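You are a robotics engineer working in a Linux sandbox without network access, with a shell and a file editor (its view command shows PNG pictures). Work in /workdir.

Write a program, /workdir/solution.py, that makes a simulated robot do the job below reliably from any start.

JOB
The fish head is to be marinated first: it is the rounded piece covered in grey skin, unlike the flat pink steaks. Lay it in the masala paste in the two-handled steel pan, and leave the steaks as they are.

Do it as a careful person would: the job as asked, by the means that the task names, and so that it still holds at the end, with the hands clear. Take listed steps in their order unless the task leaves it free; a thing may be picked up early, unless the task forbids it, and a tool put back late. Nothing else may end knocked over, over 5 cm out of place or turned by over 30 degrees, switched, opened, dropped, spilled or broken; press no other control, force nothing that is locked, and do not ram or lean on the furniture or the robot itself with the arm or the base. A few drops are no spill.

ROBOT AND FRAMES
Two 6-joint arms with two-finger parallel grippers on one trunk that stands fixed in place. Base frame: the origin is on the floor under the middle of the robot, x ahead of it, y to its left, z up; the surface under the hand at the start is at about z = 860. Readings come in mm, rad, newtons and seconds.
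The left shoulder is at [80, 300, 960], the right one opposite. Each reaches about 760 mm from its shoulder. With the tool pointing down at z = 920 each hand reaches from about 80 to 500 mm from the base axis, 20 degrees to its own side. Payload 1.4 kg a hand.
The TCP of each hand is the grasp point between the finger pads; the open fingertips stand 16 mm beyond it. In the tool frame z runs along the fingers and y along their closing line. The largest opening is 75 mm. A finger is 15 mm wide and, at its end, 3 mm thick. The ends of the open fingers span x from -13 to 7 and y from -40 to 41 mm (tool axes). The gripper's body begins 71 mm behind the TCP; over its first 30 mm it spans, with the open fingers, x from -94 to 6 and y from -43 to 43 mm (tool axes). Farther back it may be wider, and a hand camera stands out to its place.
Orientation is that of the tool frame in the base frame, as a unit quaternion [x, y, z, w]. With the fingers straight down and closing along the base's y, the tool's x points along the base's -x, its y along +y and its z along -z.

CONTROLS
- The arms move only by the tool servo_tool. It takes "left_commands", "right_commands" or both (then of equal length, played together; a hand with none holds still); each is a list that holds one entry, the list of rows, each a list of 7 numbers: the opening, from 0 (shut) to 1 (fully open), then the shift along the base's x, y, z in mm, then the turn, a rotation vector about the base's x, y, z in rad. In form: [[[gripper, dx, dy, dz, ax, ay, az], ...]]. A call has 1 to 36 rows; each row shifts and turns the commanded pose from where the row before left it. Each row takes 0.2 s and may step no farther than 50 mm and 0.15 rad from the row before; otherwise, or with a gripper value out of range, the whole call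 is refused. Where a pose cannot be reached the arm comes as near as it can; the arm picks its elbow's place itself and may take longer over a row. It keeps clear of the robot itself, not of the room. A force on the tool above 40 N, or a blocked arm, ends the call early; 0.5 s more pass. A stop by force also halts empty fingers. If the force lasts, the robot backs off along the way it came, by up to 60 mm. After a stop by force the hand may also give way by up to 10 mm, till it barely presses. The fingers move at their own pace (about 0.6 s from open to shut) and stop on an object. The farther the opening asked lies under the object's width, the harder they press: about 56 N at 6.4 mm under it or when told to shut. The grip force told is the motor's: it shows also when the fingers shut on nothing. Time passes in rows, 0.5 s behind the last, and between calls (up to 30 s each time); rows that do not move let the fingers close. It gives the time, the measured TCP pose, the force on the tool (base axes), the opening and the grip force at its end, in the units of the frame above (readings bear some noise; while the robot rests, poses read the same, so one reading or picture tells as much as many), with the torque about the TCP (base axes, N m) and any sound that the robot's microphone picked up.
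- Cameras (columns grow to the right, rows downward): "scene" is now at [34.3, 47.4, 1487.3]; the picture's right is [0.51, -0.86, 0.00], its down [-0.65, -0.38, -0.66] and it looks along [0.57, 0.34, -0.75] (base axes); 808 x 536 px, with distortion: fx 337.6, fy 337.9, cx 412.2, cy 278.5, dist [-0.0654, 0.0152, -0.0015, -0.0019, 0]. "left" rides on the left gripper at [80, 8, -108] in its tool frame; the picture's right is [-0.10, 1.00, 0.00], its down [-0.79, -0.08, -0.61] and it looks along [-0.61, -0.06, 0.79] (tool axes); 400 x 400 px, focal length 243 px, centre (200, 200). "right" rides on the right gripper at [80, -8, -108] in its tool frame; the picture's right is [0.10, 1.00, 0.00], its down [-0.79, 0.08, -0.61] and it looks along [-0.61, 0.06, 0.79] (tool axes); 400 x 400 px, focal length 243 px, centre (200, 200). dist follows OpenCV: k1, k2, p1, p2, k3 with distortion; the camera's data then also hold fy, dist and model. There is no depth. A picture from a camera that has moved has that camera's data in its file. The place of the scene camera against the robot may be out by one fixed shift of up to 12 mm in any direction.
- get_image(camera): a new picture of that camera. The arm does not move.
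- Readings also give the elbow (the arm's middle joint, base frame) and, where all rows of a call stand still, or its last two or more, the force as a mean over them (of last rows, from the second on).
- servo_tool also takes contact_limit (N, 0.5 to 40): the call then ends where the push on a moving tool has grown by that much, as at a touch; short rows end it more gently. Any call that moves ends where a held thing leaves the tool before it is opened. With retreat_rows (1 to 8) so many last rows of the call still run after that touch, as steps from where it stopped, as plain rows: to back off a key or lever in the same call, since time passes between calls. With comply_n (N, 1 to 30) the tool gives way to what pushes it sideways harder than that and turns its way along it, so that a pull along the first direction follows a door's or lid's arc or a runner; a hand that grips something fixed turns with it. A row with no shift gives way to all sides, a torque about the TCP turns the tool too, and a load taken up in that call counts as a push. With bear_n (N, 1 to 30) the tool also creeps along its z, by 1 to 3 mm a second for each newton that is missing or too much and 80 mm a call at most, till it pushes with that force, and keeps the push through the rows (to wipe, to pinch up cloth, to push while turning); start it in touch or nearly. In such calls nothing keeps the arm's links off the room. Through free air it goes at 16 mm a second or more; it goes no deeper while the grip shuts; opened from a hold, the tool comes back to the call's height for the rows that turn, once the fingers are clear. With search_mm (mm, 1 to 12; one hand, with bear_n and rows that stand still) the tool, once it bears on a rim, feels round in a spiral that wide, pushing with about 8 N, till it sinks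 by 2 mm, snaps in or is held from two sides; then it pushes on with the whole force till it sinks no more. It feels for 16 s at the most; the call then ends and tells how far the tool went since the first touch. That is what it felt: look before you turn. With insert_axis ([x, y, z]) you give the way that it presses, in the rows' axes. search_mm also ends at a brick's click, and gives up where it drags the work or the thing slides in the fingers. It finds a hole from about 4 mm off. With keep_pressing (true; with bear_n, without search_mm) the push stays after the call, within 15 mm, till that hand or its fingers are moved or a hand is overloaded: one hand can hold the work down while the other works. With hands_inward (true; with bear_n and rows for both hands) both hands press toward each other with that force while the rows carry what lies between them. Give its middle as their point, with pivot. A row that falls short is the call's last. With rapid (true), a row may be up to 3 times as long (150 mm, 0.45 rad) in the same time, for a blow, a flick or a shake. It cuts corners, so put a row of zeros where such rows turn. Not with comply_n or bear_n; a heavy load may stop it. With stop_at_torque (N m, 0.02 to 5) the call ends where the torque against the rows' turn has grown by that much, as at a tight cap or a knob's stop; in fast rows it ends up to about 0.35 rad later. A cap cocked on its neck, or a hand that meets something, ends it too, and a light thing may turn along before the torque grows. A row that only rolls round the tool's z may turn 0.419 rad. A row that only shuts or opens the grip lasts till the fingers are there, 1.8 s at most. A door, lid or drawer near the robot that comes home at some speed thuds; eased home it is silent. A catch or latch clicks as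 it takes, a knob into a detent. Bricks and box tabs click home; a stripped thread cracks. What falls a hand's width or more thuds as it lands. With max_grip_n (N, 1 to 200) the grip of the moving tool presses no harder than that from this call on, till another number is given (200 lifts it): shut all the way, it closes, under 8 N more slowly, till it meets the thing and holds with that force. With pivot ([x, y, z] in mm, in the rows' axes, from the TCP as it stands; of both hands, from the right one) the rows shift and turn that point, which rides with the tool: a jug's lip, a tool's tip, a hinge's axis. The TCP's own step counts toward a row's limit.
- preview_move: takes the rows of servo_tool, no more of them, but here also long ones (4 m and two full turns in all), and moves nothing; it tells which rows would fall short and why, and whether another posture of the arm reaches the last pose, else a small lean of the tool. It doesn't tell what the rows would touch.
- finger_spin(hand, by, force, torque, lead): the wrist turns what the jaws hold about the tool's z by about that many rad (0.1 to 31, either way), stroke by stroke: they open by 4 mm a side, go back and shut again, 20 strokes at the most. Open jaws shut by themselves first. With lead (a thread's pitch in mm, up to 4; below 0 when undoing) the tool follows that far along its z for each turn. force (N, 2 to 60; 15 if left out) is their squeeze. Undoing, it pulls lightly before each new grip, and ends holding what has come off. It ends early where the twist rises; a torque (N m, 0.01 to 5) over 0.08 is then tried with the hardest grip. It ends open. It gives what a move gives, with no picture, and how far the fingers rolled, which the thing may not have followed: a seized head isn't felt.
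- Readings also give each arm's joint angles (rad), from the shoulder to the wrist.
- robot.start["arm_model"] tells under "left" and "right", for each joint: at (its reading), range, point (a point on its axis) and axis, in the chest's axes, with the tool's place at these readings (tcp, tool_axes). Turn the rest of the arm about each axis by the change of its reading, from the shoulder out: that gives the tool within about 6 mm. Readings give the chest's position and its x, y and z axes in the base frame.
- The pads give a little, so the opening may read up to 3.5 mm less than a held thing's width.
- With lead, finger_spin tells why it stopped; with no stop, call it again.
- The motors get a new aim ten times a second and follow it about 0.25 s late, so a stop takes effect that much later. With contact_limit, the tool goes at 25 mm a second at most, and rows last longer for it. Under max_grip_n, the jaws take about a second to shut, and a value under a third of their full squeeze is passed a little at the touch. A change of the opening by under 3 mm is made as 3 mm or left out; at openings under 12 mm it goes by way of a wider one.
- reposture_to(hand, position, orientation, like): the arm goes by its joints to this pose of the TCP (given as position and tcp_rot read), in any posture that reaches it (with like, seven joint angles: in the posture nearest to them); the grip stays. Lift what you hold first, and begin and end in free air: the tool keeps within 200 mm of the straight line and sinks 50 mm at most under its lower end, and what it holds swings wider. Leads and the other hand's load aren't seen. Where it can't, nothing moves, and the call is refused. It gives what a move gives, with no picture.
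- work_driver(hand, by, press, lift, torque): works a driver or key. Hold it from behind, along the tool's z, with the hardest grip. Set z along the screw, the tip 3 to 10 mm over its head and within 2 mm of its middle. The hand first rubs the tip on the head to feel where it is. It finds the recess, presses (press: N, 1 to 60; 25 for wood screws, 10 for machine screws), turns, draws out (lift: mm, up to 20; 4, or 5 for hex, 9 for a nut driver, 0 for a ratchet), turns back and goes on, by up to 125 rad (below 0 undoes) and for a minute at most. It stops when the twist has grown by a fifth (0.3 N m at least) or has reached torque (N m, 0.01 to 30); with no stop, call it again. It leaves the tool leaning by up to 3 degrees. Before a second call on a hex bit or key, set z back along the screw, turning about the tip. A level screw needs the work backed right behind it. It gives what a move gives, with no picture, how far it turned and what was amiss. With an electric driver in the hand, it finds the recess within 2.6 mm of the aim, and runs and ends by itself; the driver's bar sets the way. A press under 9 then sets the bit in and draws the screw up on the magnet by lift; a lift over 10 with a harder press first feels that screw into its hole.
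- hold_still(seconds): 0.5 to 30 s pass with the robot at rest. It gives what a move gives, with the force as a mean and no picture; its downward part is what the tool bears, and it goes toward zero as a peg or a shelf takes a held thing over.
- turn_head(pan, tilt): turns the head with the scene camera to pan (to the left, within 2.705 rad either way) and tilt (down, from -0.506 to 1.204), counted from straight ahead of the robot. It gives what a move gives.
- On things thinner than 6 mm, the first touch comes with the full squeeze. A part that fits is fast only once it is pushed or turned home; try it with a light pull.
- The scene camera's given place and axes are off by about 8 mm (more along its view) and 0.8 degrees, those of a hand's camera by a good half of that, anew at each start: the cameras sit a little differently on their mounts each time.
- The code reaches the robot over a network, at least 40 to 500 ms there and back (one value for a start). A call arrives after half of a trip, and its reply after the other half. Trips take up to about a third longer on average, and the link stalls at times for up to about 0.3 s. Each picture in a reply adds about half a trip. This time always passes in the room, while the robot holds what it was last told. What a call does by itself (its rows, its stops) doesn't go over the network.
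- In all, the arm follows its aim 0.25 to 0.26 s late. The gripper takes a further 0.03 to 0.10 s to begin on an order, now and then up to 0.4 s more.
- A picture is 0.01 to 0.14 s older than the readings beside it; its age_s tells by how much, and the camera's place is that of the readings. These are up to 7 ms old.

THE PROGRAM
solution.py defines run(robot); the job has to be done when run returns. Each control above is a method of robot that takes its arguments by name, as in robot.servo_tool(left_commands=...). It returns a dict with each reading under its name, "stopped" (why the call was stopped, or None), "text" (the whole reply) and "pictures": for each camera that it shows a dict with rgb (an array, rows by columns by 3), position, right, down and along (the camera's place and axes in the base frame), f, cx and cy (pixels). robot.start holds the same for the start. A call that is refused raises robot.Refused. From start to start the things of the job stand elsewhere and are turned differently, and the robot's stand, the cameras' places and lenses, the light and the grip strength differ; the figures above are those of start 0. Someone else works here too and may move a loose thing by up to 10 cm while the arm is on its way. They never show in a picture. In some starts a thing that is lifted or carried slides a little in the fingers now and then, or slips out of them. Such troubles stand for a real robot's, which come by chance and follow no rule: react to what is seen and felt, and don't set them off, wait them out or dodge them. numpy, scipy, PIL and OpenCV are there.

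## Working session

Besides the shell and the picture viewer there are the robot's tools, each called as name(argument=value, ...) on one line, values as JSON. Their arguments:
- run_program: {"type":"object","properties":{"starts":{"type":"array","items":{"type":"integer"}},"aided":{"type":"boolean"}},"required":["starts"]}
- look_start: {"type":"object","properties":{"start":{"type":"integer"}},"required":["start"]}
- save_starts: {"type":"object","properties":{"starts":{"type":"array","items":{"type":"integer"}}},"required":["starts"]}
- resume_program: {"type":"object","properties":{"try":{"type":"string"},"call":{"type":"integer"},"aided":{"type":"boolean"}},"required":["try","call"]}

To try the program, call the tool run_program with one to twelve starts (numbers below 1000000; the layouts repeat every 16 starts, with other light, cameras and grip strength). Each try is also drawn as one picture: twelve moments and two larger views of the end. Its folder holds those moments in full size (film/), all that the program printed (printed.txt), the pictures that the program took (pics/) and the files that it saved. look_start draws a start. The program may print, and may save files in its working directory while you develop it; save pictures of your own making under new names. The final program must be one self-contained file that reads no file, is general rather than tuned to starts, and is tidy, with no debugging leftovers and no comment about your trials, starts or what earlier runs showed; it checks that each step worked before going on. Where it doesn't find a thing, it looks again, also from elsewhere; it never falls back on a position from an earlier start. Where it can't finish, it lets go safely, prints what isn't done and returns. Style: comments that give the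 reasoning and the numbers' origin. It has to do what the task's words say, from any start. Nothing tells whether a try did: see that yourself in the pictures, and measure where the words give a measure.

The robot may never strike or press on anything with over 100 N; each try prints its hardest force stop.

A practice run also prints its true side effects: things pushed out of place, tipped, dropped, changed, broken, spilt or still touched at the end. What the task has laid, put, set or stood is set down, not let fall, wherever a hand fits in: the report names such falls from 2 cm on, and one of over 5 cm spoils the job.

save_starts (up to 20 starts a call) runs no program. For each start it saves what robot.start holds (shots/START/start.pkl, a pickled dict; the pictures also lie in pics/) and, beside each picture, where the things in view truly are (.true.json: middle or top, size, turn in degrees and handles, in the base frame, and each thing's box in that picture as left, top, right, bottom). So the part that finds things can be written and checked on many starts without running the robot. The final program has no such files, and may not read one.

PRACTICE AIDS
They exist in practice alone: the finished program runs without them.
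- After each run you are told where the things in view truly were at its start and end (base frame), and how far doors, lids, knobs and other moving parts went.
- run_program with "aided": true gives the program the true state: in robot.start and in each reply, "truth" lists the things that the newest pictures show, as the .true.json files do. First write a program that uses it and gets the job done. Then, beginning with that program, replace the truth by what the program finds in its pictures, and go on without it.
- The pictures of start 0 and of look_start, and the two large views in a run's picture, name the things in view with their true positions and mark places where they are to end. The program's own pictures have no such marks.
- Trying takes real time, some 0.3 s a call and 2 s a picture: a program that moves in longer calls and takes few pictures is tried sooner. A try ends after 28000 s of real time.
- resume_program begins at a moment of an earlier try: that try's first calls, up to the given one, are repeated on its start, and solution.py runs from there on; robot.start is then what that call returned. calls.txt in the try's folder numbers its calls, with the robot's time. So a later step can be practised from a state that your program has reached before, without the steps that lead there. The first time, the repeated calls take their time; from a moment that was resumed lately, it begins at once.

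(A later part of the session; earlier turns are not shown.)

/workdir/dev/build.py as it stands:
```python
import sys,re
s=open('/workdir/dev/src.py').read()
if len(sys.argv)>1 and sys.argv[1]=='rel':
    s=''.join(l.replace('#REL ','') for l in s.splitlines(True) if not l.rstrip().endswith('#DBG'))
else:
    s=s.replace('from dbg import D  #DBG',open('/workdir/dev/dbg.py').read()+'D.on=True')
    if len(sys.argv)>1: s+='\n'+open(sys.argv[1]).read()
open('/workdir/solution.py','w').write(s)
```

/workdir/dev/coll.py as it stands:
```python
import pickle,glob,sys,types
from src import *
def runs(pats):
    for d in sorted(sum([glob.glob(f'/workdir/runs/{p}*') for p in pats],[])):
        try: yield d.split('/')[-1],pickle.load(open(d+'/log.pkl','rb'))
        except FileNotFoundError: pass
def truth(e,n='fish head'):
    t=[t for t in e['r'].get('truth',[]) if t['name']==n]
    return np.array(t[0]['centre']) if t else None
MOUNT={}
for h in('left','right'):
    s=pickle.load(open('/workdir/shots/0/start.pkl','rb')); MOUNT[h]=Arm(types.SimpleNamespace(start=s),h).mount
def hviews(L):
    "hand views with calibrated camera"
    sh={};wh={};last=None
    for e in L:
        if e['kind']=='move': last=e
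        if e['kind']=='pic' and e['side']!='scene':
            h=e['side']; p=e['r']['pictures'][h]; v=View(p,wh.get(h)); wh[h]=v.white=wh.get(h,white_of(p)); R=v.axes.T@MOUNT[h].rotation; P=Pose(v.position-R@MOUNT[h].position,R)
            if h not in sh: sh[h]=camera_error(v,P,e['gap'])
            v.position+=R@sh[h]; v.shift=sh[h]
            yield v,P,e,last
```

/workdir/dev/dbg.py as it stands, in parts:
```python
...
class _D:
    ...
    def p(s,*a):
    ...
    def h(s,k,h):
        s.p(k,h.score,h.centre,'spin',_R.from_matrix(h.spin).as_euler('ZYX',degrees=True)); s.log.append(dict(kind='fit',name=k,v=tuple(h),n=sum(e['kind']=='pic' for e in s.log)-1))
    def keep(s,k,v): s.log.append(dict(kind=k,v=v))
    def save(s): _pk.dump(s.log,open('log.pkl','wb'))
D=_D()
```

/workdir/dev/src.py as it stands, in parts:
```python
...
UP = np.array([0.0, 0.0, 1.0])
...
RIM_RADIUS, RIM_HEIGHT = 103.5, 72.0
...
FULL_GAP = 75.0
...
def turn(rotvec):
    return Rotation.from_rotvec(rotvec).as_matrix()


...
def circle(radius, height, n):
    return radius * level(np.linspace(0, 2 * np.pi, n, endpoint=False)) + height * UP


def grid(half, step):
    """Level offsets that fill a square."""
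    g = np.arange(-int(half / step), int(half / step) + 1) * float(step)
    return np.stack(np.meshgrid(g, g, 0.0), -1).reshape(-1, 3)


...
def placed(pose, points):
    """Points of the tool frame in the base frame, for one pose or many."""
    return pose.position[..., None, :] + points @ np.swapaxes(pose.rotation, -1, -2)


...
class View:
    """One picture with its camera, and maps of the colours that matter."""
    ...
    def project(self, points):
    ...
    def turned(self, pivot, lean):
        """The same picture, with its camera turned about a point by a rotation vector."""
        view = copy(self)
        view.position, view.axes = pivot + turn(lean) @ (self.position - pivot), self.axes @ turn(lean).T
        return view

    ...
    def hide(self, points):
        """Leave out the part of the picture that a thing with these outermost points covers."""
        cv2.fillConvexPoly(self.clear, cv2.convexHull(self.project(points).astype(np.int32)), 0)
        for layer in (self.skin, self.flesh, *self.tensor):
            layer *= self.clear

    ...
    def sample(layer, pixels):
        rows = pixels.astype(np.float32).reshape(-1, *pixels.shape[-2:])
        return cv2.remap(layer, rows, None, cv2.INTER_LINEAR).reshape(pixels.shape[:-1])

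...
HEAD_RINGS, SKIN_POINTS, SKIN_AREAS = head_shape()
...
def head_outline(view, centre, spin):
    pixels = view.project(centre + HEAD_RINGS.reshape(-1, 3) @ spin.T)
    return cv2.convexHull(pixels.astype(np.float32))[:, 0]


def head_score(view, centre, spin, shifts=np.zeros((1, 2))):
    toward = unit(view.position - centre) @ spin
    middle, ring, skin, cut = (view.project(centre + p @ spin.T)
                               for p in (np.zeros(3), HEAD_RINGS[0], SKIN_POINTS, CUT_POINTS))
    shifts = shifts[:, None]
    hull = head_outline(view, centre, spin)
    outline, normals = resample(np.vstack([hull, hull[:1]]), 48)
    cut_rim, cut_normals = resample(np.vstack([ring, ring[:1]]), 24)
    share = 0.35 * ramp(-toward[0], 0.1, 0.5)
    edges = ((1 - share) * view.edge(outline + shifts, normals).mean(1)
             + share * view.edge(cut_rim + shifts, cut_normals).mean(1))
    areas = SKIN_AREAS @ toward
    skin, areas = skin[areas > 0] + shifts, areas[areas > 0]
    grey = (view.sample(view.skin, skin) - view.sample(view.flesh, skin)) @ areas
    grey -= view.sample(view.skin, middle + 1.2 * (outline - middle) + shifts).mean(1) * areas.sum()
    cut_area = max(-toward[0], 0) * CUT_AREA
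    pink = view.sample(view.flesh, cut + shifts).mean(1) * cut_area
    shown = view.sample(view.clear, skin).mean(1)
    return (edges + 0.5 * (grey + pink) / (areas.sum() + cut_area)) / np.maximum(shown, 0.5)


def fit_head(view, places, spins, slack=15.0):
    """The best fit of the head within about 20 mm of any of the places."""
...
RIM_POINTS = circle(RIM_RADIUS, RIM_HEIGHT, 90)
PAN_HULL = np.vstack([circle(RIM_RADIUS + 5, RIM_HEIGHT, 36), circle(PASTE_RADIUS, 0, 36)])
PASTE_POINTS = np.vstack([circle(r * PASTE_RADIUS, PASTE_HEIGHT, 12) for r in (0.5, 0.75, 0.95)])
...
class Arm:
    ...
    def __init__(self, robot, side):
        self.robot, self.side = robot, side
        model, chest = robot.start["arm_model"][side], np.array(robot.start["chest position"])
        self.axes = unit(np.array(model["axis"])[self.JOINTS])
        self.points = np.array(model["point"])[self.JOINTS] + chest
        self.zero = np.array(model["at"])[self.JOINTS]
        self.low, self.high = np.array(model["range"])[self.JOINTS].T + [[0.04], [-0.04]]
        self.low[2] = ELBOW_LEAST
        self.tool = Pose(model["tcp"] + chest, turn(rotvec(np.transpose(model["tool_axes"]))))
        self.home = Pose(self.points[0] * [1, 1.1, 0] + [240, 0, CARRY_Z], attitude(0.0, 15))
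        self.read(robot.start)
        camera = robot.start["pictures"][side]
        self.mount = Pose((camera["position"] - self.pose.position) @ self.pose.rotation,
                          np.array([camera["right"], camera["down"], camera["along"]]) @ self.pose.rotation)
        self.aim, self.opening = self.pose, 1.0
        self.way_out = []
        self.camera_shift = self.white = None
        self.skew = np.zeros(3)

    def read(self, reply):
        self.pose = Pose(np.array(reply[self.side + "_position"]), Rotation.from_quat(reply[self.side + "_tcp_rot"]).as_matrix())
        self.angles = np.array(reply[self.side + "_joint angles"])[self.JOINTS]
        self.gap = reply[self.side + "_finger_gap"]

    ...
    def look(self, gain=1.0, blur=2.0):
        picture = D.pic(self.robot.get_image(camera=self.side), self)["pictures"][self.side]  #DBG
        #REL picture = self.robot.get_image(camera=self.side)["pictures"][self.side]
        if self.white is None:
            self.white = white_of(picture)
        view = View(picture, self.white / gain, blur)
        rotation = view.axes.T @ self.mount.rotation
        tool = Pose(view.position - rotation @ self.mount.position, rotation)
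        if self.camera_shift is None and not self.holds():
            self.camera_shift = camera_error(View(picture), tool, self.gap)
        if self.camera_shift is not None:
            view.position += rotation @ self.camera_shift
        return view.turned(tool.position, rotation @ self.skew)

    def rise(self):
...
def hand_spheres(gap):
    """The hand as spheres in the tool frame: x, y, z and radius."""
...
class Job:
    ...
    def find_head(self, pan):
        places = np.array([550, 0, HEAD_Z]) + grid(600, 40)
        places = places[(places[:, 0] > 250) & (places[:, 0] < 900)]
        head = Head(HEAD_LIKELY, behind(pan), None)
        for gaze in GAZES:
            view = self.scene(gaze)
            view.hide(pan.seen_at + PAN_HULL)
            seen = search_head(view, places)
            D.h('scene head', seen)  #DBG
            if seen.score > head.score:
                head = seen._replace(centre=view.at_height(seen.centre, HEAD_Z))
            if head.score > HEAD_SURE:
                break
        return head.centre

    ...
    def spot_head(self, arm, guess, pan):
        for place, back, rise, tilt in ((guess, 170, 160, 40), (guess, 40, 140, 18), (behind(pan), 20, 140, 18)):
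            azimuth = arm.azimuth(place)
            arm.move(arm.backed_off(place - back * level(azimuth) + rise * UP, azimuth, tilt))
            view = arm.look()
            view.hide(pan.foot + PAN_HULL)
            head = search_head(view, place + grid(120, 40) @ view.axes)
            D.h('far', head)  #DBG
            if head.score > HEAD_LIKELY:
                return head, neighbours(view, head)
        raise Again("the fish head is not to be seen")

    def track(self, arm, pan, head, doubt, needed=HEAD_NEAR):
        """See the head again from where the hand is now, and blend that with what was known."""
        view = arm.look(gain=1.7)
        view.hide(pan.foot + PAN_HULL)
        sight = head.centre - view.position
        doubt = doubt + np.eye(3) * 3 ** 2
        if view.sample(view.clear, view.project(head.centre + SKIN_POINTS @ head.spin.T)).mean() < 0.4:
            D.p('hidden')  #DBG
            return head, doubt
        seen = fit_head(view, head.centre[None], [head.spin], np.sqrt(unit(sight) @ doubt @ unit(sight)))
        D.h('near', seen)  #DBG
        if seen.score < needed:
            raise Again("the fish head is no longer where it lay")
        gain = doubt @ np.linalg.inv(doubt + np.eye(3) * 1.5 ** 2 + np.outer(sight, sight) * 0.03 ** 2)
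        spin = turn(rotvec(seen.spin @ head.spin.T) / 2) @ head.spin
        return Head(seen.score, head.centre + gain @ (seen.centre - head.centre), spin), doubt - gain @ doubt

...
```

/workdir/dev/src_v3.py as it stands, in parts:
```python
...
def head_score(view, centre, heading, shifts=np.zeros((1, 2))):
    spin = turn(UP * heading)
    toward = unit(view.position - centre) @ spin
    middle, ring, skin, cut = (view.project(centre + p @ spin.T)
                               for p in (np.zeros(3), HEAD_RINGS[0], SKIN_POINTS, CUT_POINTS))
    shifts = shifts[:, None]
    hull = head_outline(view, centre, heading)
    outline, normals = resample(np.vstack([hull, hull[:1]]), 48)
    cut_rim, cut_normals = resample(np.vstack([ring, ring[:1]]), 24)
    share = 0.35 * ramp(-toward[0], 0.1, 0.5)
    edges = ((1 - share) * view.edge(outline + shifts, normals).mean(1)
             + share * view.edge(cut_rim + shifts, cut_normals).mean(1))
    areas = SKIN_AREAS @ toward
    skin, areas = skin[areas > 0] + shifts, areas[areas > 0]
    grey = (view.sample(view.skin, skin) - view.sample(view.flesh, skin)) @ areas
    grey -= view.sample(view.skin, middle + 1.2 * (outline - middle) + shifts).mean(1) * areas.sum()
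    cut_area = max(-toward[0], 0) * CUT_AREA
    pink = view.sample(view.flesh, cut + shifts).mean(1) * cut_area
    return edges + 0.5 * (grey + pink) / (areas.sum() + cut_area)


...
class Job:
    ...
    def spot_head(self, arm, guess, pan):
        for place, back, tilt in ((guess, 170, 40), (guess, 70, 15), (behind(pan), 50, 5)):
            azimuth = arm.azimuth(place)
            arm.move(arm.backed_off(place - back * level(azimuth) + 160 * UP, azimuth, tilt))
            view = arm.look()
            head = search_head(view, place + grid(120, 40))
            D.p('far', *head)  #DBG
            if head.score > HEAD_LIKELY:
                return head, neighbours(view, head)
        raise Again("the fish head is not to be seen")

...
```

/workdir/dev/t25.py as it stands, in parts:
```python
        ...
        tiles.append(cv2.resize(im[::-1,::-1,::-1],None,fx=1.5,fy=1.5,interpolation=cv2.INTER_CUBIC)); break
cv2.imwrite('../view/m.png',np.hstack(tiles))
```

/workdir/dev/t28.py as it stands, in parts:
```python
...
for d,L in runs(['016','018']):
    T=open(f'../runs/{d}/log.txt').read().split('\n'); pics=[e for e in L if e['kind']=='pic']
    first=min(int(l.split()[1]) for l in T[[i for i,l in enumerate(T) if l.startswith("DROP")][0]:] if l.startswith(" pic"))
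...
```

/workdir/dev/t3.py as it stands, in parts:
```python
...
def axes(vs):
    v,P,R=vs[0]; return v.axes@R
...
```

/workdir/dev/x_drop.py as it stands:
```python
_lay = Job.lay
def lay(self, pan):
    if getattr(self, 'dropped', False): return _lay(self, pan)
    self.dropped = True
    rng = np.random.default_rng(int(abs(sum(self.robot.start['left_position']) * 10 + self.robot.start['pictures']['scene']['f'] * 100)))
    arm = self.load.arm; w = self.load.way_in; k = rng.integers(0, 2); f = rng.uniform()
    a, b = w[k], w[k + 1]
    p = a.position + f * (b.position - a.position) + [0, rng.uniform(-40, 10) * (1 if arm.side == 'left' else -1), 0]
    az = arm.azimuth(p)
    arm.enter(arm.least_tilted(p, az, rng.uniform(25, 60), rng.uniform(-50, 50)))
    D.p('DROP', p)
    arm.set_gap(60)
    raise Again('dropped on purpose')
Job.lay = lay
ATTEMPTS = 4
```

run_program(starts=[201,209,213,216,218,219], aided=true)

```text
start 201: the program ran to its end; ended at 190 s after 85 calls; force stops 0; side effects: none; picture: runs/020_start201/film.png
truly, at the start (base frame, mm): fish head middle [707.0, 55.0, 877.0]; kadai top [440.0, 8.0, 864.0], turned -175.0 degrees; mustard cup middle [652.0, -351.0, 885.0], turned -90.0 degrees; garam masala cup middle [635.0, -458.0, 885.0], turned -90.0 degrees; kadai pan middle [440.0, 8.0, 907.0], turned -175.0 degrees; round spice box middle [674.0, -409.0, 890.0], turned -90.0 degrees; coriander cup middle [713.0, -361.0, 885.0], turned -90.0 degrees; top counter unit drawer middle [521.0, 585.0, 736.0], slid to 0.0 (shut 0.0, open 475.0); black pepper cup middle [696.0, -467.0, 884.0], turned -90.0 degrees; turmeric cup middle [735.0, -419.0, 885.0], turned -90.0 degrees; semolina plate middle [715.0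, 480.0, 873.0], turned -90.0 degrees; spice spoon middle [737.0, -431.0, 907.0], turned -110.0 degrees; bag of flour middle [511.0, 134.0, 568.0], turned -90.0 degrees; blue work mat middle [784.0, -133.0, 861.0], turned -90.0 degrees; second counter unit drawer middle [521.0, 585.0, 591.0], slid to 0.0 (shut 0.0, open 475.0); green leaf platter middle [822.0, 186.0, 874.0], turned -90.0 degrees
truly, at the end (base frame, mm): fish head middle [577.0, 125.0, 874.0]; kadai top [438.0, 8.0, 864.0], turned -175.0 degrees; cumin cup middle [613.0, -399.0, 885.0], turned -90.0 degrees; kadai pan middle [438.0, 8.0, 907.0], turned -175.0 degrees; mustard cup middle [652.0, -351.0, 885.0], turned -90.0 degrees; garam masala cup middle [635.0, -458.0, 885.0], turned -90.0 degrees; chilli cup middle [674.0, -409.0, 885.0], turned -90.0 degrees; round spice box middle [674.0, -409.0, 890.0], turned -90.0 degrees; coriander cup middle [713.0, -361.0, 885.0], turned -90.0 degrees; top counter unit drawer middle [521.0, 585.0, 736.0], slid to 0.0 (shut 0.0, open 475.0); black pepper cup middle [696.0, -467.0, 884.0], turned -90.0 degrees
truly, parts that move: top counter unit drawer slides from 0 (shut) to 475 (open) mm: 0 at the start, 0 to 0 on the way, 0 at the end; second counter unit drawer slides from 0 (shut) to 475 (open) mm: 0 at the start, 0 to 0 on the way, 0 at the end; left stove knob turns from 0 (shut) to 170 (open) degrees: 0 at the start, 0 to 0 on the way, 0 at the end; right stove knob turns from 0 (shut) to 170 (open) degrees: 0 at the start, 0 to 0 on the way, 0 at the end
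Looking again: dropped on purpose.
Looking again: the fish head is no longer where it lay.
Looking again: the fish head is no longer where it lay.
Looking again: the fish head is no longer where it lay.
Not done: the fish head is not laid in the paste, as the fish head is no longer where it lay.

start 209: the program ran to its end; ended at 202 s after 96 calls; force stops 0; side effects: none; picture: runs/020_start209/film.png
truly, at the start (base frame, mm): fish head middle [707.0, -145.0, 877.0]; kadai top [384.0, -183.0, 864.0], turned 3.0 degrees; kadai pan middle [384.0, -183.0, 907.0], turned 3.0 degrees; top counter unit drawer middle [521.0, 385.0, 736.0], slid to 0.0 (shut 0.0, open 475.0); large fish steak middle [748.0, -203.0, 871.0]; blue work mat middle [784.0, -333.0, 861.0], turned -90.0 degrees; large fish steak middle [789.0, -275.0, 872.0]; steel chopping board middle [787.0, -200.0, 862.0], turned -90.0 degrees; semolina plate middle [715.0, 280.0, 873.0], turned -90.0 degrees; medium fish steak middle [822.0, -220.0, 871.0]; second counter unit drawer middle [521.0, 385.0, 591.0], slid to 0.0 (shut 0.0, open 475.0); small fish steak middle [806.0, -145.0, 873.0]; round spice box middle [674.0, -609.0, 890.0], turned -90.0 degrees; teaspoon middle [690.0, 485.0, 867.0], turned -5.0 degrees; garam masala cup middle [635.0, -658.0, 885.0], turned -90.0 degrees; turmeric cup middle [735.0, -619.0, 885.0], turned -90.0 degrees
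truly, at the end (base frame, mm): fish head middle [500.0, -175.0, 884.0]; kadai top [384.0, -183.0, 864.0], turned 3.0 degrees; kadai pan middle [384.0, -183.0, 907.0], turned 3.0 degrees; top counter unit drawer middle [521.0, 385.0, 736.0], slid to 0.0 (shut 0.0, open 475.0); cumin cup middle [613.0, -599.0, 885.0], turned -90.0 degrees; mustard cup middle [652.0, -551.0, 885.0], turned -90.0 degrees; semolina plate middle [715.0, 280.0, 873.0], turned -90.0 degrees
truly, parts that move: top counter unit drawer slides from 0 (shut) to 475 (open) mm: 0 at the start, 0 to 0 on the way, 0 at the end; second counter unit drawer slides from 0 (shut) to 475 (open) mm: 0 at the start, 0 to 0 on the way, 0 at the end; left stove knob turns from 0 (shut) to 170 (open) degrees: 0 at the start, 0 to 0 on the way, 0 at the end; right stove knob turns from 0 (shut) to 170 (open) degrees: 0 at the start, 0 to 0 on the way, 0 at the end
Looking again: dropped on purpose.
Looking again: the fish head is not to be seen.
Looking again: the fish head is no longer where it lay.
solution.py:749: UserWarning: Gimbal lock detected. Setting third angle to zero since it is not possible to uniquely determine all angles.
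  guess = self.find_head(pan)
Looking again: the fish head is no longer where it lay.
Not done: the fish head is not laid in the paste, as the fish head is no longer where it lay.

start 213: the program ran to its end; ended at 137 s after 78 calls; force stops 0; side effects: none; picture: runs/020_start213/film.png
truly, at the start (base frame, mm): fish head middle [707.0, 155.0, 877.0]; kadai top [401.0, -103.0, 864.0], turned 164.0 degrees; garam masala cup middle [640.0, -358.0, 885.0], turned -89.0 degrees; mustard cup middle [654.0, -252.0, 885.0], turned -89.0 degrees; chilli cup middle [678.0, -309.0, 885.0], turned -89.0 degrees; round spice box middle [678.0, -309.0, 890.0], turned -89.0 degrees; coriander cup middle [716.0, -260.0, 885.0], turned -89.0 degrees; turmeric cup middle [740.0, -318.0, 885.0], turned -89.0 degrees; kadai pan middle [401.0, -103.0, 907.0], turned 164.0 degrees; spice spoon middle [742.0, -330.0, 907.0], turned -109.0 degrees; spice box lid middle [626.0, -551.0, 874.0], turned -90.0 degrees; tomato middle [843.0, -321.0, 890.0]; clear bottle middle [804.0, -484.0, 941.0], turned -90.0 degrees; bag of flour middle [511.0, 234.0, 568.0], turned -90.0 degrees; red bottle cap middle [804.0, -484.0, 1017.0], turned -90.0 degrees; blue work mat middle [784.0, -33.0, 861.0], turned -90.0 degrees
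truly, at the end (base frame, mm): fish head middle [409.0, -102.0, 878.0]; kadai top [401.0, -103.0, 864.0], turned 164.0 degrees; kadai pan middle [401.0, -103.0, 907.0], turned 164.0 degrees; cumin cup middle [616.0, -301.0, 885.0], turned -89.0 degrees; garam masala cup middle [640.0, -358.0, 885.0], turned -89.0 degrees; mustard cup middle [654.0, -252.0, 885.0], turned -89.0 degrees; chilli cup middle [678.0, -309.0, 885.0], turned -89.0 degrees; round spice box middle [678.0, -309.0, 890.0], turned -89.0 degrees; spice box lid middle [626.0, -551.0, 874.0], turned -90.0 degrees; black pepper cup middle [702.0, -367.0, 884.0], turned -89.0 degrees; coriander cup middle [716.0, -260.0, 885.0], turned -89.0 degrees
truly, parts that move: left stove knob turns from 0 (shut) to 170 (open) degrees: 0 at the start, 0 to 0 on the way, 0 at the end
Looking again: dropped on purpose.
Done: the fish head lies in the paste.

start 216: the program ran to its end; ended at 139 s after 78 calls; force stops 0; side effects: none; picture: runs/020_start216/film.png
truly, at the start (base frame, mm): fish head middle [707.0, 55.0, 877.0]; kadai top [453.0, -42.0, 864.0], turned 0.0 degrees; mustard cup middle [652.0, -351.0, 885.0], turned -90.0 degrees; kadai pan middle [453.0, -42.0, 907.0], turned 0.0 degrees; garam masala cup middle [635.0, -458.0, 885.0], turned -90.0 degrees; round spice box middle [674.0, -409.0, 890.0], turned -90.0 degrees; coriander cup middle [713.0, -361.0, 885.0], turned -90.0 degrees; black pepper cup middle [696.0, -467.0, 884.0], turned -90.0 degrees; top counter unit drawer middle [521.0, 585.0, 736.0], slid to 0.0 (shut 0.0, open 475.0); turmeric cup middle [735.0, -419.0, 885.0], turned -90.0 degrees; semolina plate middle [715.0, 480.0,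 873.0], turned -90.0 degrees; spice spoon middle [737.0, -431.0, 907.0], turned -110.0 degrees; bag of flour middle [511.0, 134.0, 568.0], turned -90.0 degrees; blue work mat middle [784.0, -133.0, 861.0], turned -90.0 degrees; second counter unit drawer middle [521.0, 585.0, 591.0], slid to 0.0 (shut 0.0, open 475.0); green leaf platter middle [822.0, 186.0, 874.0], turned -90.0 degrees
truly, at the end (base frame, mm): fish head middle [446.0, -35.0, 880.0]; kadai top [453.0, -42.0, 864.0], turned 0.0 degrees; cumin cup middle [613.0, -399.0, 885.0], turned -90.0 degrees; kadai pan middle [453.0, -42.0, 907.0], turned 0.0 degrees; mustard cup middle [652.0, -351.0, 885.0], turned -90.0 degrees; garam masala cup middle [635.0, -458.0, 885.0], turned -90.0 degrees; chilli cup middle [674.0, -409.0, 885.0], turned -90.0 degrees; round spice box middle [674.0, -409.0, 890.0], turned -90.0 degrees; top counter unit drawer middle [521.0, 585.0, 736.0], slid to 0.0 (shut 0.0, open 475.0); coriander cup middle [713.0, -361.0, 885.0], turned -90.0 degrees; black pepper cup middle [696.0, -467.0, 884.0], turned -90.0 degrees
truly, parts that move: top counter unit drawer slides from 0 (shut) to 475 (open) mm: 0 at the start, 0 to 0 on the way, 0 at the end; second counter unit drawer slides from 0 (shut) to 475 (open) mm: 0 at the start, 0 to 0 on the way, 0 at the end; left stove knob turns from 0 (shut) to 170 (open) degrees: 0 at the start, 0 to 0 on the way, 0 at the end; right stove knob turns from 0 (shut) to 170 (open) degrees: 0 at the start, 0 to 0 on the way, 0 at the end
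Looking again: dropped on purpose.
Done: the fish head lies in the paste.

start 218: the program ran to its end; ended at 138 s after 80 calls; force stops 0; side effects: none; picture: runs/020_start218/film.png
truly, at the start (base frame, mm): fish head middle [707.0, 55.0, 877.0]; kadai top [451.0, -142.0, 864.0], turned -3.0 degrees; kadai pan middle [451.0, -142.0, 907.0], turned -3.0 degrees; cumin cup middle [613.0, -399.0, 885.0], turned -90.0 degrees; top counter unit drawer middle [521.0, 585.0, 736.0], slid to 0.0 (shut 0.0, open 475.0); mustard cup middle [652.0, -351.0, 885.0], turned -90.0 degrees; garam masala cup middle [635.0, -458.0, 885.0], turned -90.0 degrees; semolina plate middle [715.0, 480.0, 873.0], turned -90.0 degrees; chilli cup middle [674.0, -409.0, 885.0], turned -90.0 degrees; round spice box middle [674.0, -409.0, 890.0], turned -90.0 degrees; bag of flour middle [511.0, 134.0, 568.0], turned -90.0 degrees; coriander cup middle [713.0, -361.0, 885.0], turned -90.0 degrees; black pepper cup middle [696.0, -467.0, 884.0], turned -90.0 degrees; second counter unit drawer middle [521.0, 585.0, 591.0], slid to 0.0 (shut 0.0, open 475.0); green leaf platter middle [822.0, 186.0, 874.0], turned -90.0 degrees; turmeric cup middle [735.0, -419.0, 885.0], turned -90.0 degrees
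truly, at the end (base frame, mm): fish head middle [453.0, -136.0, 878.0]; kadai top [451.0, -142.0, 864.0], turned -3.0 degrees; kadai pan middle [451.0, -142.0, 907.0], turned -3.0 degrees; cumin cup middle [613.0, -399.0, 885.0], turned -90.0 degrees; mustard cup middle [652.0, -351.0, 885.0], turned -90.0 degrees; garam masala cup middle [635.0, -458.0, 885.0], turned -90.0 degrees; chilli cup middle [674.0, -409.0, 885.0], turned -90.0 degrees; round spice box middle [674.0, -409.0, 890.0], turned -90.0 degrees; coriander cup middle [713.0, -361.0, 885.0], turned -90.0 degrees; top counter unit drawer middle [521.0, 585.0, 736.0], slid to 0.0 (shut 0.0, open 475.0); black pepper cup middle [696.0, -467.0, 884.0], turned -90.0 degrees
truly, parts that move: top counter unit drawer slides from 0 (shut) to 475 (open) mm: 0 at the start, 0 to 0 on the way, 0 at the end; second counter unit drawer slides from 0 (shut) to 475 (open) mm: 0 at the start, 0 to 0 on the way, 0 at the end; left stove knob turns from 0 (shut) to 170 (open) degrees: 0 at the start, 0 to 0 on the way, 0 at the end
Looking again: dropped on purpose.
Done: the fish head lies in the paste.

start 219: the program ran to its end; ended at 156 s after 79 calls; force stops 0; side effects: none; picture: runs/020_start219/film.png
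truly, at the start (base frame, mm): fish head middle [707.0, 55.0, 877.0]; kadai top [394.0, -107.0, 864.0], turned 162.0 degrees; kadai pan middle [394.0, -107.0, 907.0], turned 162.0 degrees; mustard cup middle [652.0, -351.0, 885.0], turned -90.0 degrees; garam masala cup middle [635.0, -458.0, 885.0], turned -90.0 degrees; round spice box middle [674.0, -409.0, 890.0], turned -90.0 degrees; coriander cup middle [713.0, -361.0, 885.0], turned -90.0 degrees; black pepper cup middle [696.0, -467.0, 884.0], turned -90.0 degrees; top counter unit drawer middle [521.0, 585.0, 736.0], slid to 0.0 (shut 0.0, open 475.0); turmeric cup middle [735.0, -419.0, 885.0], turned -90.0 degrees; spice spoon middle [737.0, -431.0, 907.0], turned -110.0 degrees; semolina plate middle [715.0, 480.0, 873.0], turned -90.0 degrees; bag of flour middle [511.0, 134.0, 568.0], turned -90.0 degrees; spice box lid middle [626.0, -651.0, 874.0], turned -90.0 degrees; blue work mat middle [784.0, -133.0, 861.0], turned -90.0 degrees; second counter unit drawer middle [521.0, 585.0, 591.0], slid to 0.0 (shut 0.0, open 475.0)
truly, at the end (base frame, mm): fish head middle [530.0, 100.0, 884.0]; kadai top [394.0, -107.0, 864.0], turned 162.0 degrees; kadai pan middle [394.0, -107.0, 907.0], turned 162.0 degrees; cumin cup middle [613.0, -399.0, 885.0], turned -90.0 degrees; mustard cup middle [652.0, -351.0, 885.0], turned -90.0 degrees; garam masala cup middle [635.0, -458.0, 885.0], turned -90.0 degrees; chilli cup middle [674.0, -409.0, 885.0], turned -90.0 degrees; round spice box middle [674.0, -409.0, 890.0], turned -90.0 degrees; coriander cup middle [713.0, -361.0, 885.0], turned -90.0 degrees; top counter unit drawer middle [521.0, 585.0, 736.0], slid to 0.0 (shut 0.0, open 475.0); black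 pepper cup middle [696.0, -467.0, 884.0], turned -90.0 degrees
truly, parts that move: top counter unit drawer slides from 0 (shut) to 475 (open) mm: 0 at the start, 0 to 0 on the way, 0 at the end; second counter unit drawer slides from 0 (shut) to 475 (open) mm: 0 at the start, 0 to 0 on the way, 0 at the end; left stove knob turns from 0 (shut) to 170 (open) degrees: 0 at the start, 0 to 0 on the way, 0 at the end
Looking again: dropped on purpose.
solution.py:749: UserWarning: Gimbal lock detected. Setting third angle to zero since it is not possible to uniquely determine all angles.
  guess = self.find_head(pan)
Looking again: the fish head is no longer where it lay.
Looking again: the fish head is no longer where it lay.
Looking again: the fish head is no longer where it lay.
Not done: the fish head is not laid in the paste, as the fish head is no longer where it lay.
```

```bash
cd /workdir; for s in 201 209 219; do echo == $s; sed -n '/DROP/,$p' runs/020_start$s/log.txt | grep -v '^ mv\|^lean\|^pan there\|^scene pan\|^ pic' | cut -c1-120 | head -12; done; cd dev; cat > ov.py <<'E'
from coll import *
import os,warnings
# overlay of the logged fits (after the drop, if any): ov.py dir...
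tiles=[]; N=int(os.environ.get('N',6)); W=int(os.environ.get('W',150)); SKIP=int(os.environ.get('SKIP',0))
for d,L in runs(sys.argv[1:]):
    T=open(f'../runs/{d}/log.txt').read().split('\n'); pics=[e for e in L if e['kind']=='pic']
    first=min(int(l.split()[1]) for l in T[[i for i,l in enumerate(T) if l.startswith("DROP")][0]:] if l.startswith(" pic")) if any(l.startswith("DROP") for l in T) else 0
    F=[e for e in L if e['kind']=='fit' and e['n']>=first and e['name']!='head'][SKIP:][:N]
    for f in F:
        e=pics[f['n']]; p=list(e['r']['pictures'].values())[0]; v=View(p); sc,H,R=f['v']
        if 'cam' in e: v.position,v.axes=e['cam']
        k=v.focal[0]/np.linalg.norm(H-v.position); w=W*k; c=v.project(H); s=300/w
        M=np.array([[s,0,150-s*c[0]],[0,s,150-s*c[1]]]); im=cv2.warpAffine(p['rgb'],M,(300,300),flags=cv2.INTER_CUBIC); im=np.clip(im*(200/np.percentile(im,97)),0,255).astype(np.uint8)
        cv2.polylines(im,[((head_outline(v,H,R)-c)*s+150).round().astype(np.int32)],True,(0,255,0),1)
        if e['side']!='scene': im=im[::-1,::-1]
        im=im[...,::-1].copy(); cv2.putText(im,f"{d[9:]}:{f['n']} {f['name']} {sc:.2f}",(3,14),0,0.5,(0,255,255),1); tiles.append(im)
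    while len(tiles)%N: tiles.append(np.zeros((300,300,3),np.uint8))
cv2.imwrite('../view/m.png',np.vstack([np.hstack(tiles[i:i+N]) for i in range(0,len(tiles),N)]))
E
python ov.py 020_start201 020_start209 020_start219
python - <<'E'
s=open('/workdir/dev/src.py').read()
s=s.replace("        return view.turned(tool.position, rotation @ self.skew)\n","        D.cam(view.turned(tool.position, rotation @ self.skew))  #DBG\n        return view.turned(tool.position, rotation @ self.skew)\n")
open('/workdir/dev/src.py','w').write(s)
d=open('/workdir/dev/dbg.py').read()
d=d.replace("    def keep(s","    def cam(s,v): s.log[-1]['cam']=(v.position.copy(),v.axes.copy())\n    def keep(s").replace("_R.from_matrix(h.spin).as_euler('ZYX',degrees=True)","_np.degrees(_np.arctan2(-h.spin[0,1],h.spin[1,1])),'up %.0f'%h.spin[2,2]")
open('/workdir/dev/dbg.py','w').write(d)
E
```

```text
== 201
DROP [594 110 1010]
scene head 1.01 [541 101 874] spin [-118 0.0 0.0]
hand pan 0.92 [442 8.6 862] was [417 -9.8 860]
far 0.92 [573 129 874] spin [25.1 0.0 0.0]
grasp left 4.15 weak 0.00 yaw 45 tilt 30 short 5.00 h 7.00 gap 66 room 90 clear 15 strain 0.00
near 0.57 [578 126 876] spin [19.5 0.0 0.0]
grasp left 2.97 weak 0.00 yaw 45 tilt 32 short 5.00 h 7.00 gap 67 room 90 clear 18 strain 0.00
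near 0.55 [578 126 878] spin [21.9 0.0 0.0]
scene head 1.00 [536 100 880] spin [-119 0.0 0.0]
hand pan 0.93 [440 7.7 862] was [416 -10.7 860]
far 0.92 [573 128 874] spin [24.9 0.0 0.0]
grasp left 3.81 weak 0.00 yaw 45 tilt 28 short 5.00 h 7.00 gap 66 room 90 clear 16 strain 0.00
== 209
DROP [546 -143 1035]
scene head 0.59 [437 547 864] spin [-115 0.0 0.0]
scene head 0.64 [442 516 873] spin [-99 18.0 -172]
scene head 0.46 [438 -514 876] spin [-152 0.0 0.0]
hand pan 0.94 [385 -176 865] was [397 -185 860]
far 0.63 [529 -164 929] spin [121 0.0 0.0]
far 0.62 [483 -253 811] spin [-122 0.0 0.0]
far 0.65 [488 -234 826] spin [-109 0.0 0.0]
scene head 0.59 [437 548 863] spin [-115 0.0 0.0]
scene head 0.65 [443 518 872] spin [-100 18.0 -172]
scene head 0.79 [447 -342 861] spin [159 18.0 -172]
hand pan 0.93 [385 -176 865] was [397 -185 860]
== 219
DROP [577 74 1022]
scene head 0.81 [542 110 882] spin [-157 -90 0.0]
hand pan 0.97 [394 -109 864] was [407 -99 860]
far 0.76 [599 136 1022] spin [-104 0.0 0.0]
grasp left 5.22 weak 0.00 yaw -45 tilt 54 short 5.00 h 7.00 gap 69 room 461 clear 163 strain 0.01
near 0.24 [584 118 1035] spin [-97 0.0 0.0]
scene head 0.81 [539 111 886] spin [-156 -90 0.0]
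hand pan 0.97 [394 -109 863] was [407 -99 860]
far 0.79 [596 137 1021] spin [-106 0.0 0.0]
grasp left 5.62 weak 0.00 yaw -45 tilt 54 short 5.00 h 7.00 gap 70 room 461 clear 162 strain 0.00
near 0.17 [574 140 1040] spin [-100 0.0 0.0]
scene head 0.80 [539 110 886] spin [-158 -90 0.0]
```

View /workdir/view/m.png

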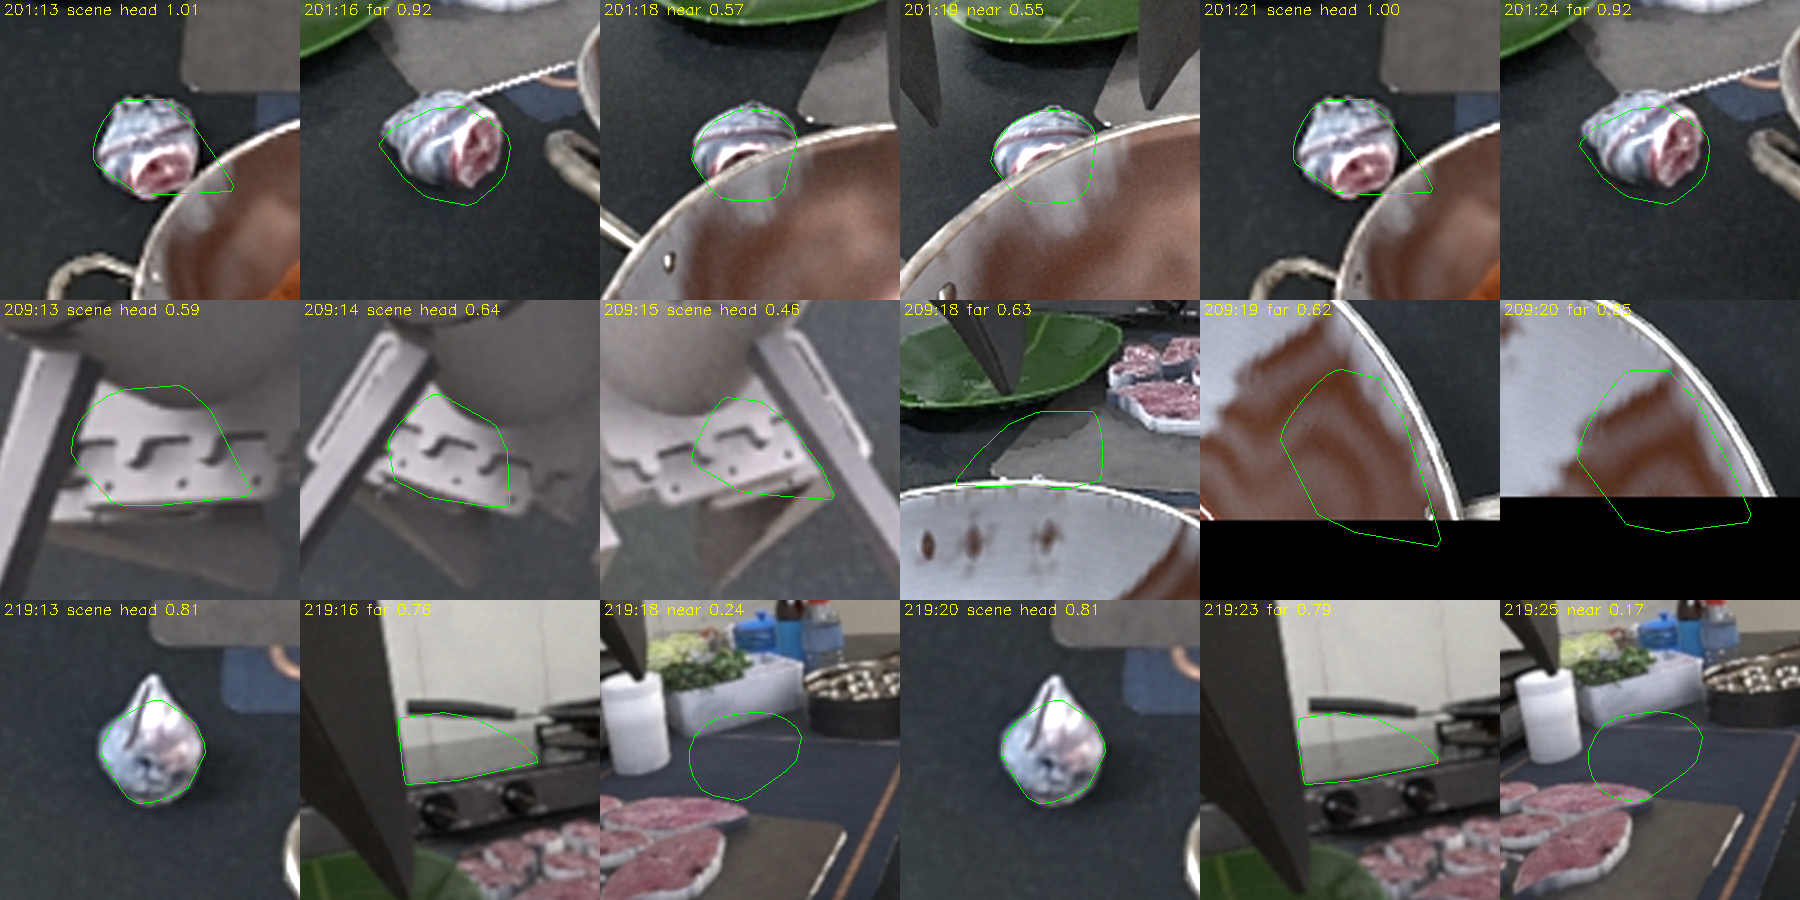

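```bash
cd /workdir/dev; python - <<'E'
s=open('src.py').read()
def rep(a,b):
    global s
    assert s.count(a)==1,(a,s.count(a)); s=s.replace(a,b)
rep("""    shown = view.sample(view.clear, skin).mean(1)
    return (edges + 0.5 * (grey + pink) / (areas.sum() + cut_area)) / np.maximum(shown, 0.5)
""","""    return edges + 0.5 * (grey + pink) / (areas.sum() + cut_area)
""")
rep("place + grid(120, 40) @ view.axes)","place + grid(120, 40))")
rep("""        if view.sample(view.clear, view.project(head.centre + SKIN_POINTS @ head.spin.T)).mean() < 0.4:
""","""        shown = view.sample(view.clear, view.project(head.centre + HEAD_RINGS[:2] @ head.spin.T)).mean()
        D.p('shown', shown)  #DBG
        if shown < 0.5:
""")
rep("""            D.p('hidden')  #DBG
""","")
rep("if seen.score < needed:","if seen.score < needed * shown:")
rep("""            view.hide(pan.seen_at + PAN_HULL)
""","""            view.hide(pan.seen_at + PAN_HULL)
            for arm in self.arms:
                view.hide(placed(arm.pose, hand_spheres(FULL_GAP)[:, :3] * [1, 1.5, 1]))
""")
rep("circle(RIM_RADIUS + 5, RIM_HEIGHT, 36)","circle(RIM_RADIUS + 3, RIM_HEIGHT, 36)")
open('src.py','w').write(s)
E
cat > t32.py <<'E'
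from coll import *
np.set_printoptions(suppress=True,precision=1)
for d,L in runs(['020_start201','018_start201','016_start201']):
    pics=[e for e in L if e['kind']=='pic']
    for v,P,e,last in hviews(L):
        n=[i for i,p in enumerate(pics) if p is e][0]; H=truth(e)
        if n not in(18,19,20,26,27,28) or e['gap']<55: continue
        Pt=truth(e,'kadai pan'); Pt=np.array([440,8,860.])+[2,0,3]
        w=View(e['r']['pictures']['left'],v.white/1.7,2); w.position=v.position
        R=turn(UP*np.radians(25 if d<'016_z' and 0 else 66 if d[:3]=='016' else 25))
        a=fit_head(w,H[None]+[0,0,5],[R],6); w.hide(Pt+PAN_HULL); b=fit_head(w,H[None]+[0,0,5],[R],6)
        print(d,n,'%.0f'%np.linalg.norm(H-v.position),'shown %.2f'%w.sample(w.clear,w.project(H+[0,0,5]+HEAD_RINGS[:2]@R.T)).mean(),'plain %.2f'%a.score,a.centre-H,'masked %.2f'%b.score,b.centre-H)
E
python t32.py
```

```text
016_start201 18 278 shown 1.00 plain 0.96 [-2.8 -0.9  3.3] masked 0.96 [-2.8 -0.9  3.3]
016_start201 19 238 shown 0.75 plain 0.73 [5.1 3.1 3.2] masked 0.74 [2.8 1.7 4.3]
016_start201 26 278 shown 1.00 plain 0.98 [-2.4 -0.1  3.7] masked 0.98 [-2.4 -0.1  3.7]
016_start201 27 221 shown 1.00 plain 0.94 [-1.5 -4.5  2.2] masked 0.94 [-1.5 -4.5  2.2]
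016_start201 28 159 shown 1.00 plain 0.34 [-9.7 -0.9  8.3] masked 0.34 [-9.7 -0.9  8.3]
018_start201 18 332 shown 0.55 plain 0.50 [2.9 4.4 7.7] masked 0.55 [2.9 4.7 7.5]
018_start201 28 383 shown 1.00 plain 0.69 [0.5 0.1 3.4] masked 0.69 [0.4 0.2 3.6]
020_start201 18 317 shown 0.55 plain 0.40 [1.4 2.7 8. ] masked 0.51 [1.7 3.4 7.5]
020_start201 19 219 shown 0.46 plain 0.40 [ -3.3 -13.1  -7.5] masked 0.48 [2.2 3.3 6.3]
020_start201 26 317 shown 0.52 plain 0.46 [3.2 3.4 7.2] masked 0.56 [2.4 3.5 7.1]
020_start201 27 240 shown 0.38 plain 0.43 [ -6.8 -12.9  -5.1] masked 0.48 [1.  4.  6.5]
```

```bash
cd /workdir/dev; sed -i 's/if shown < 0.5:/if shown < 0.35:/' src.py; python build.py x_drop.py
```

```text
(no output)
```

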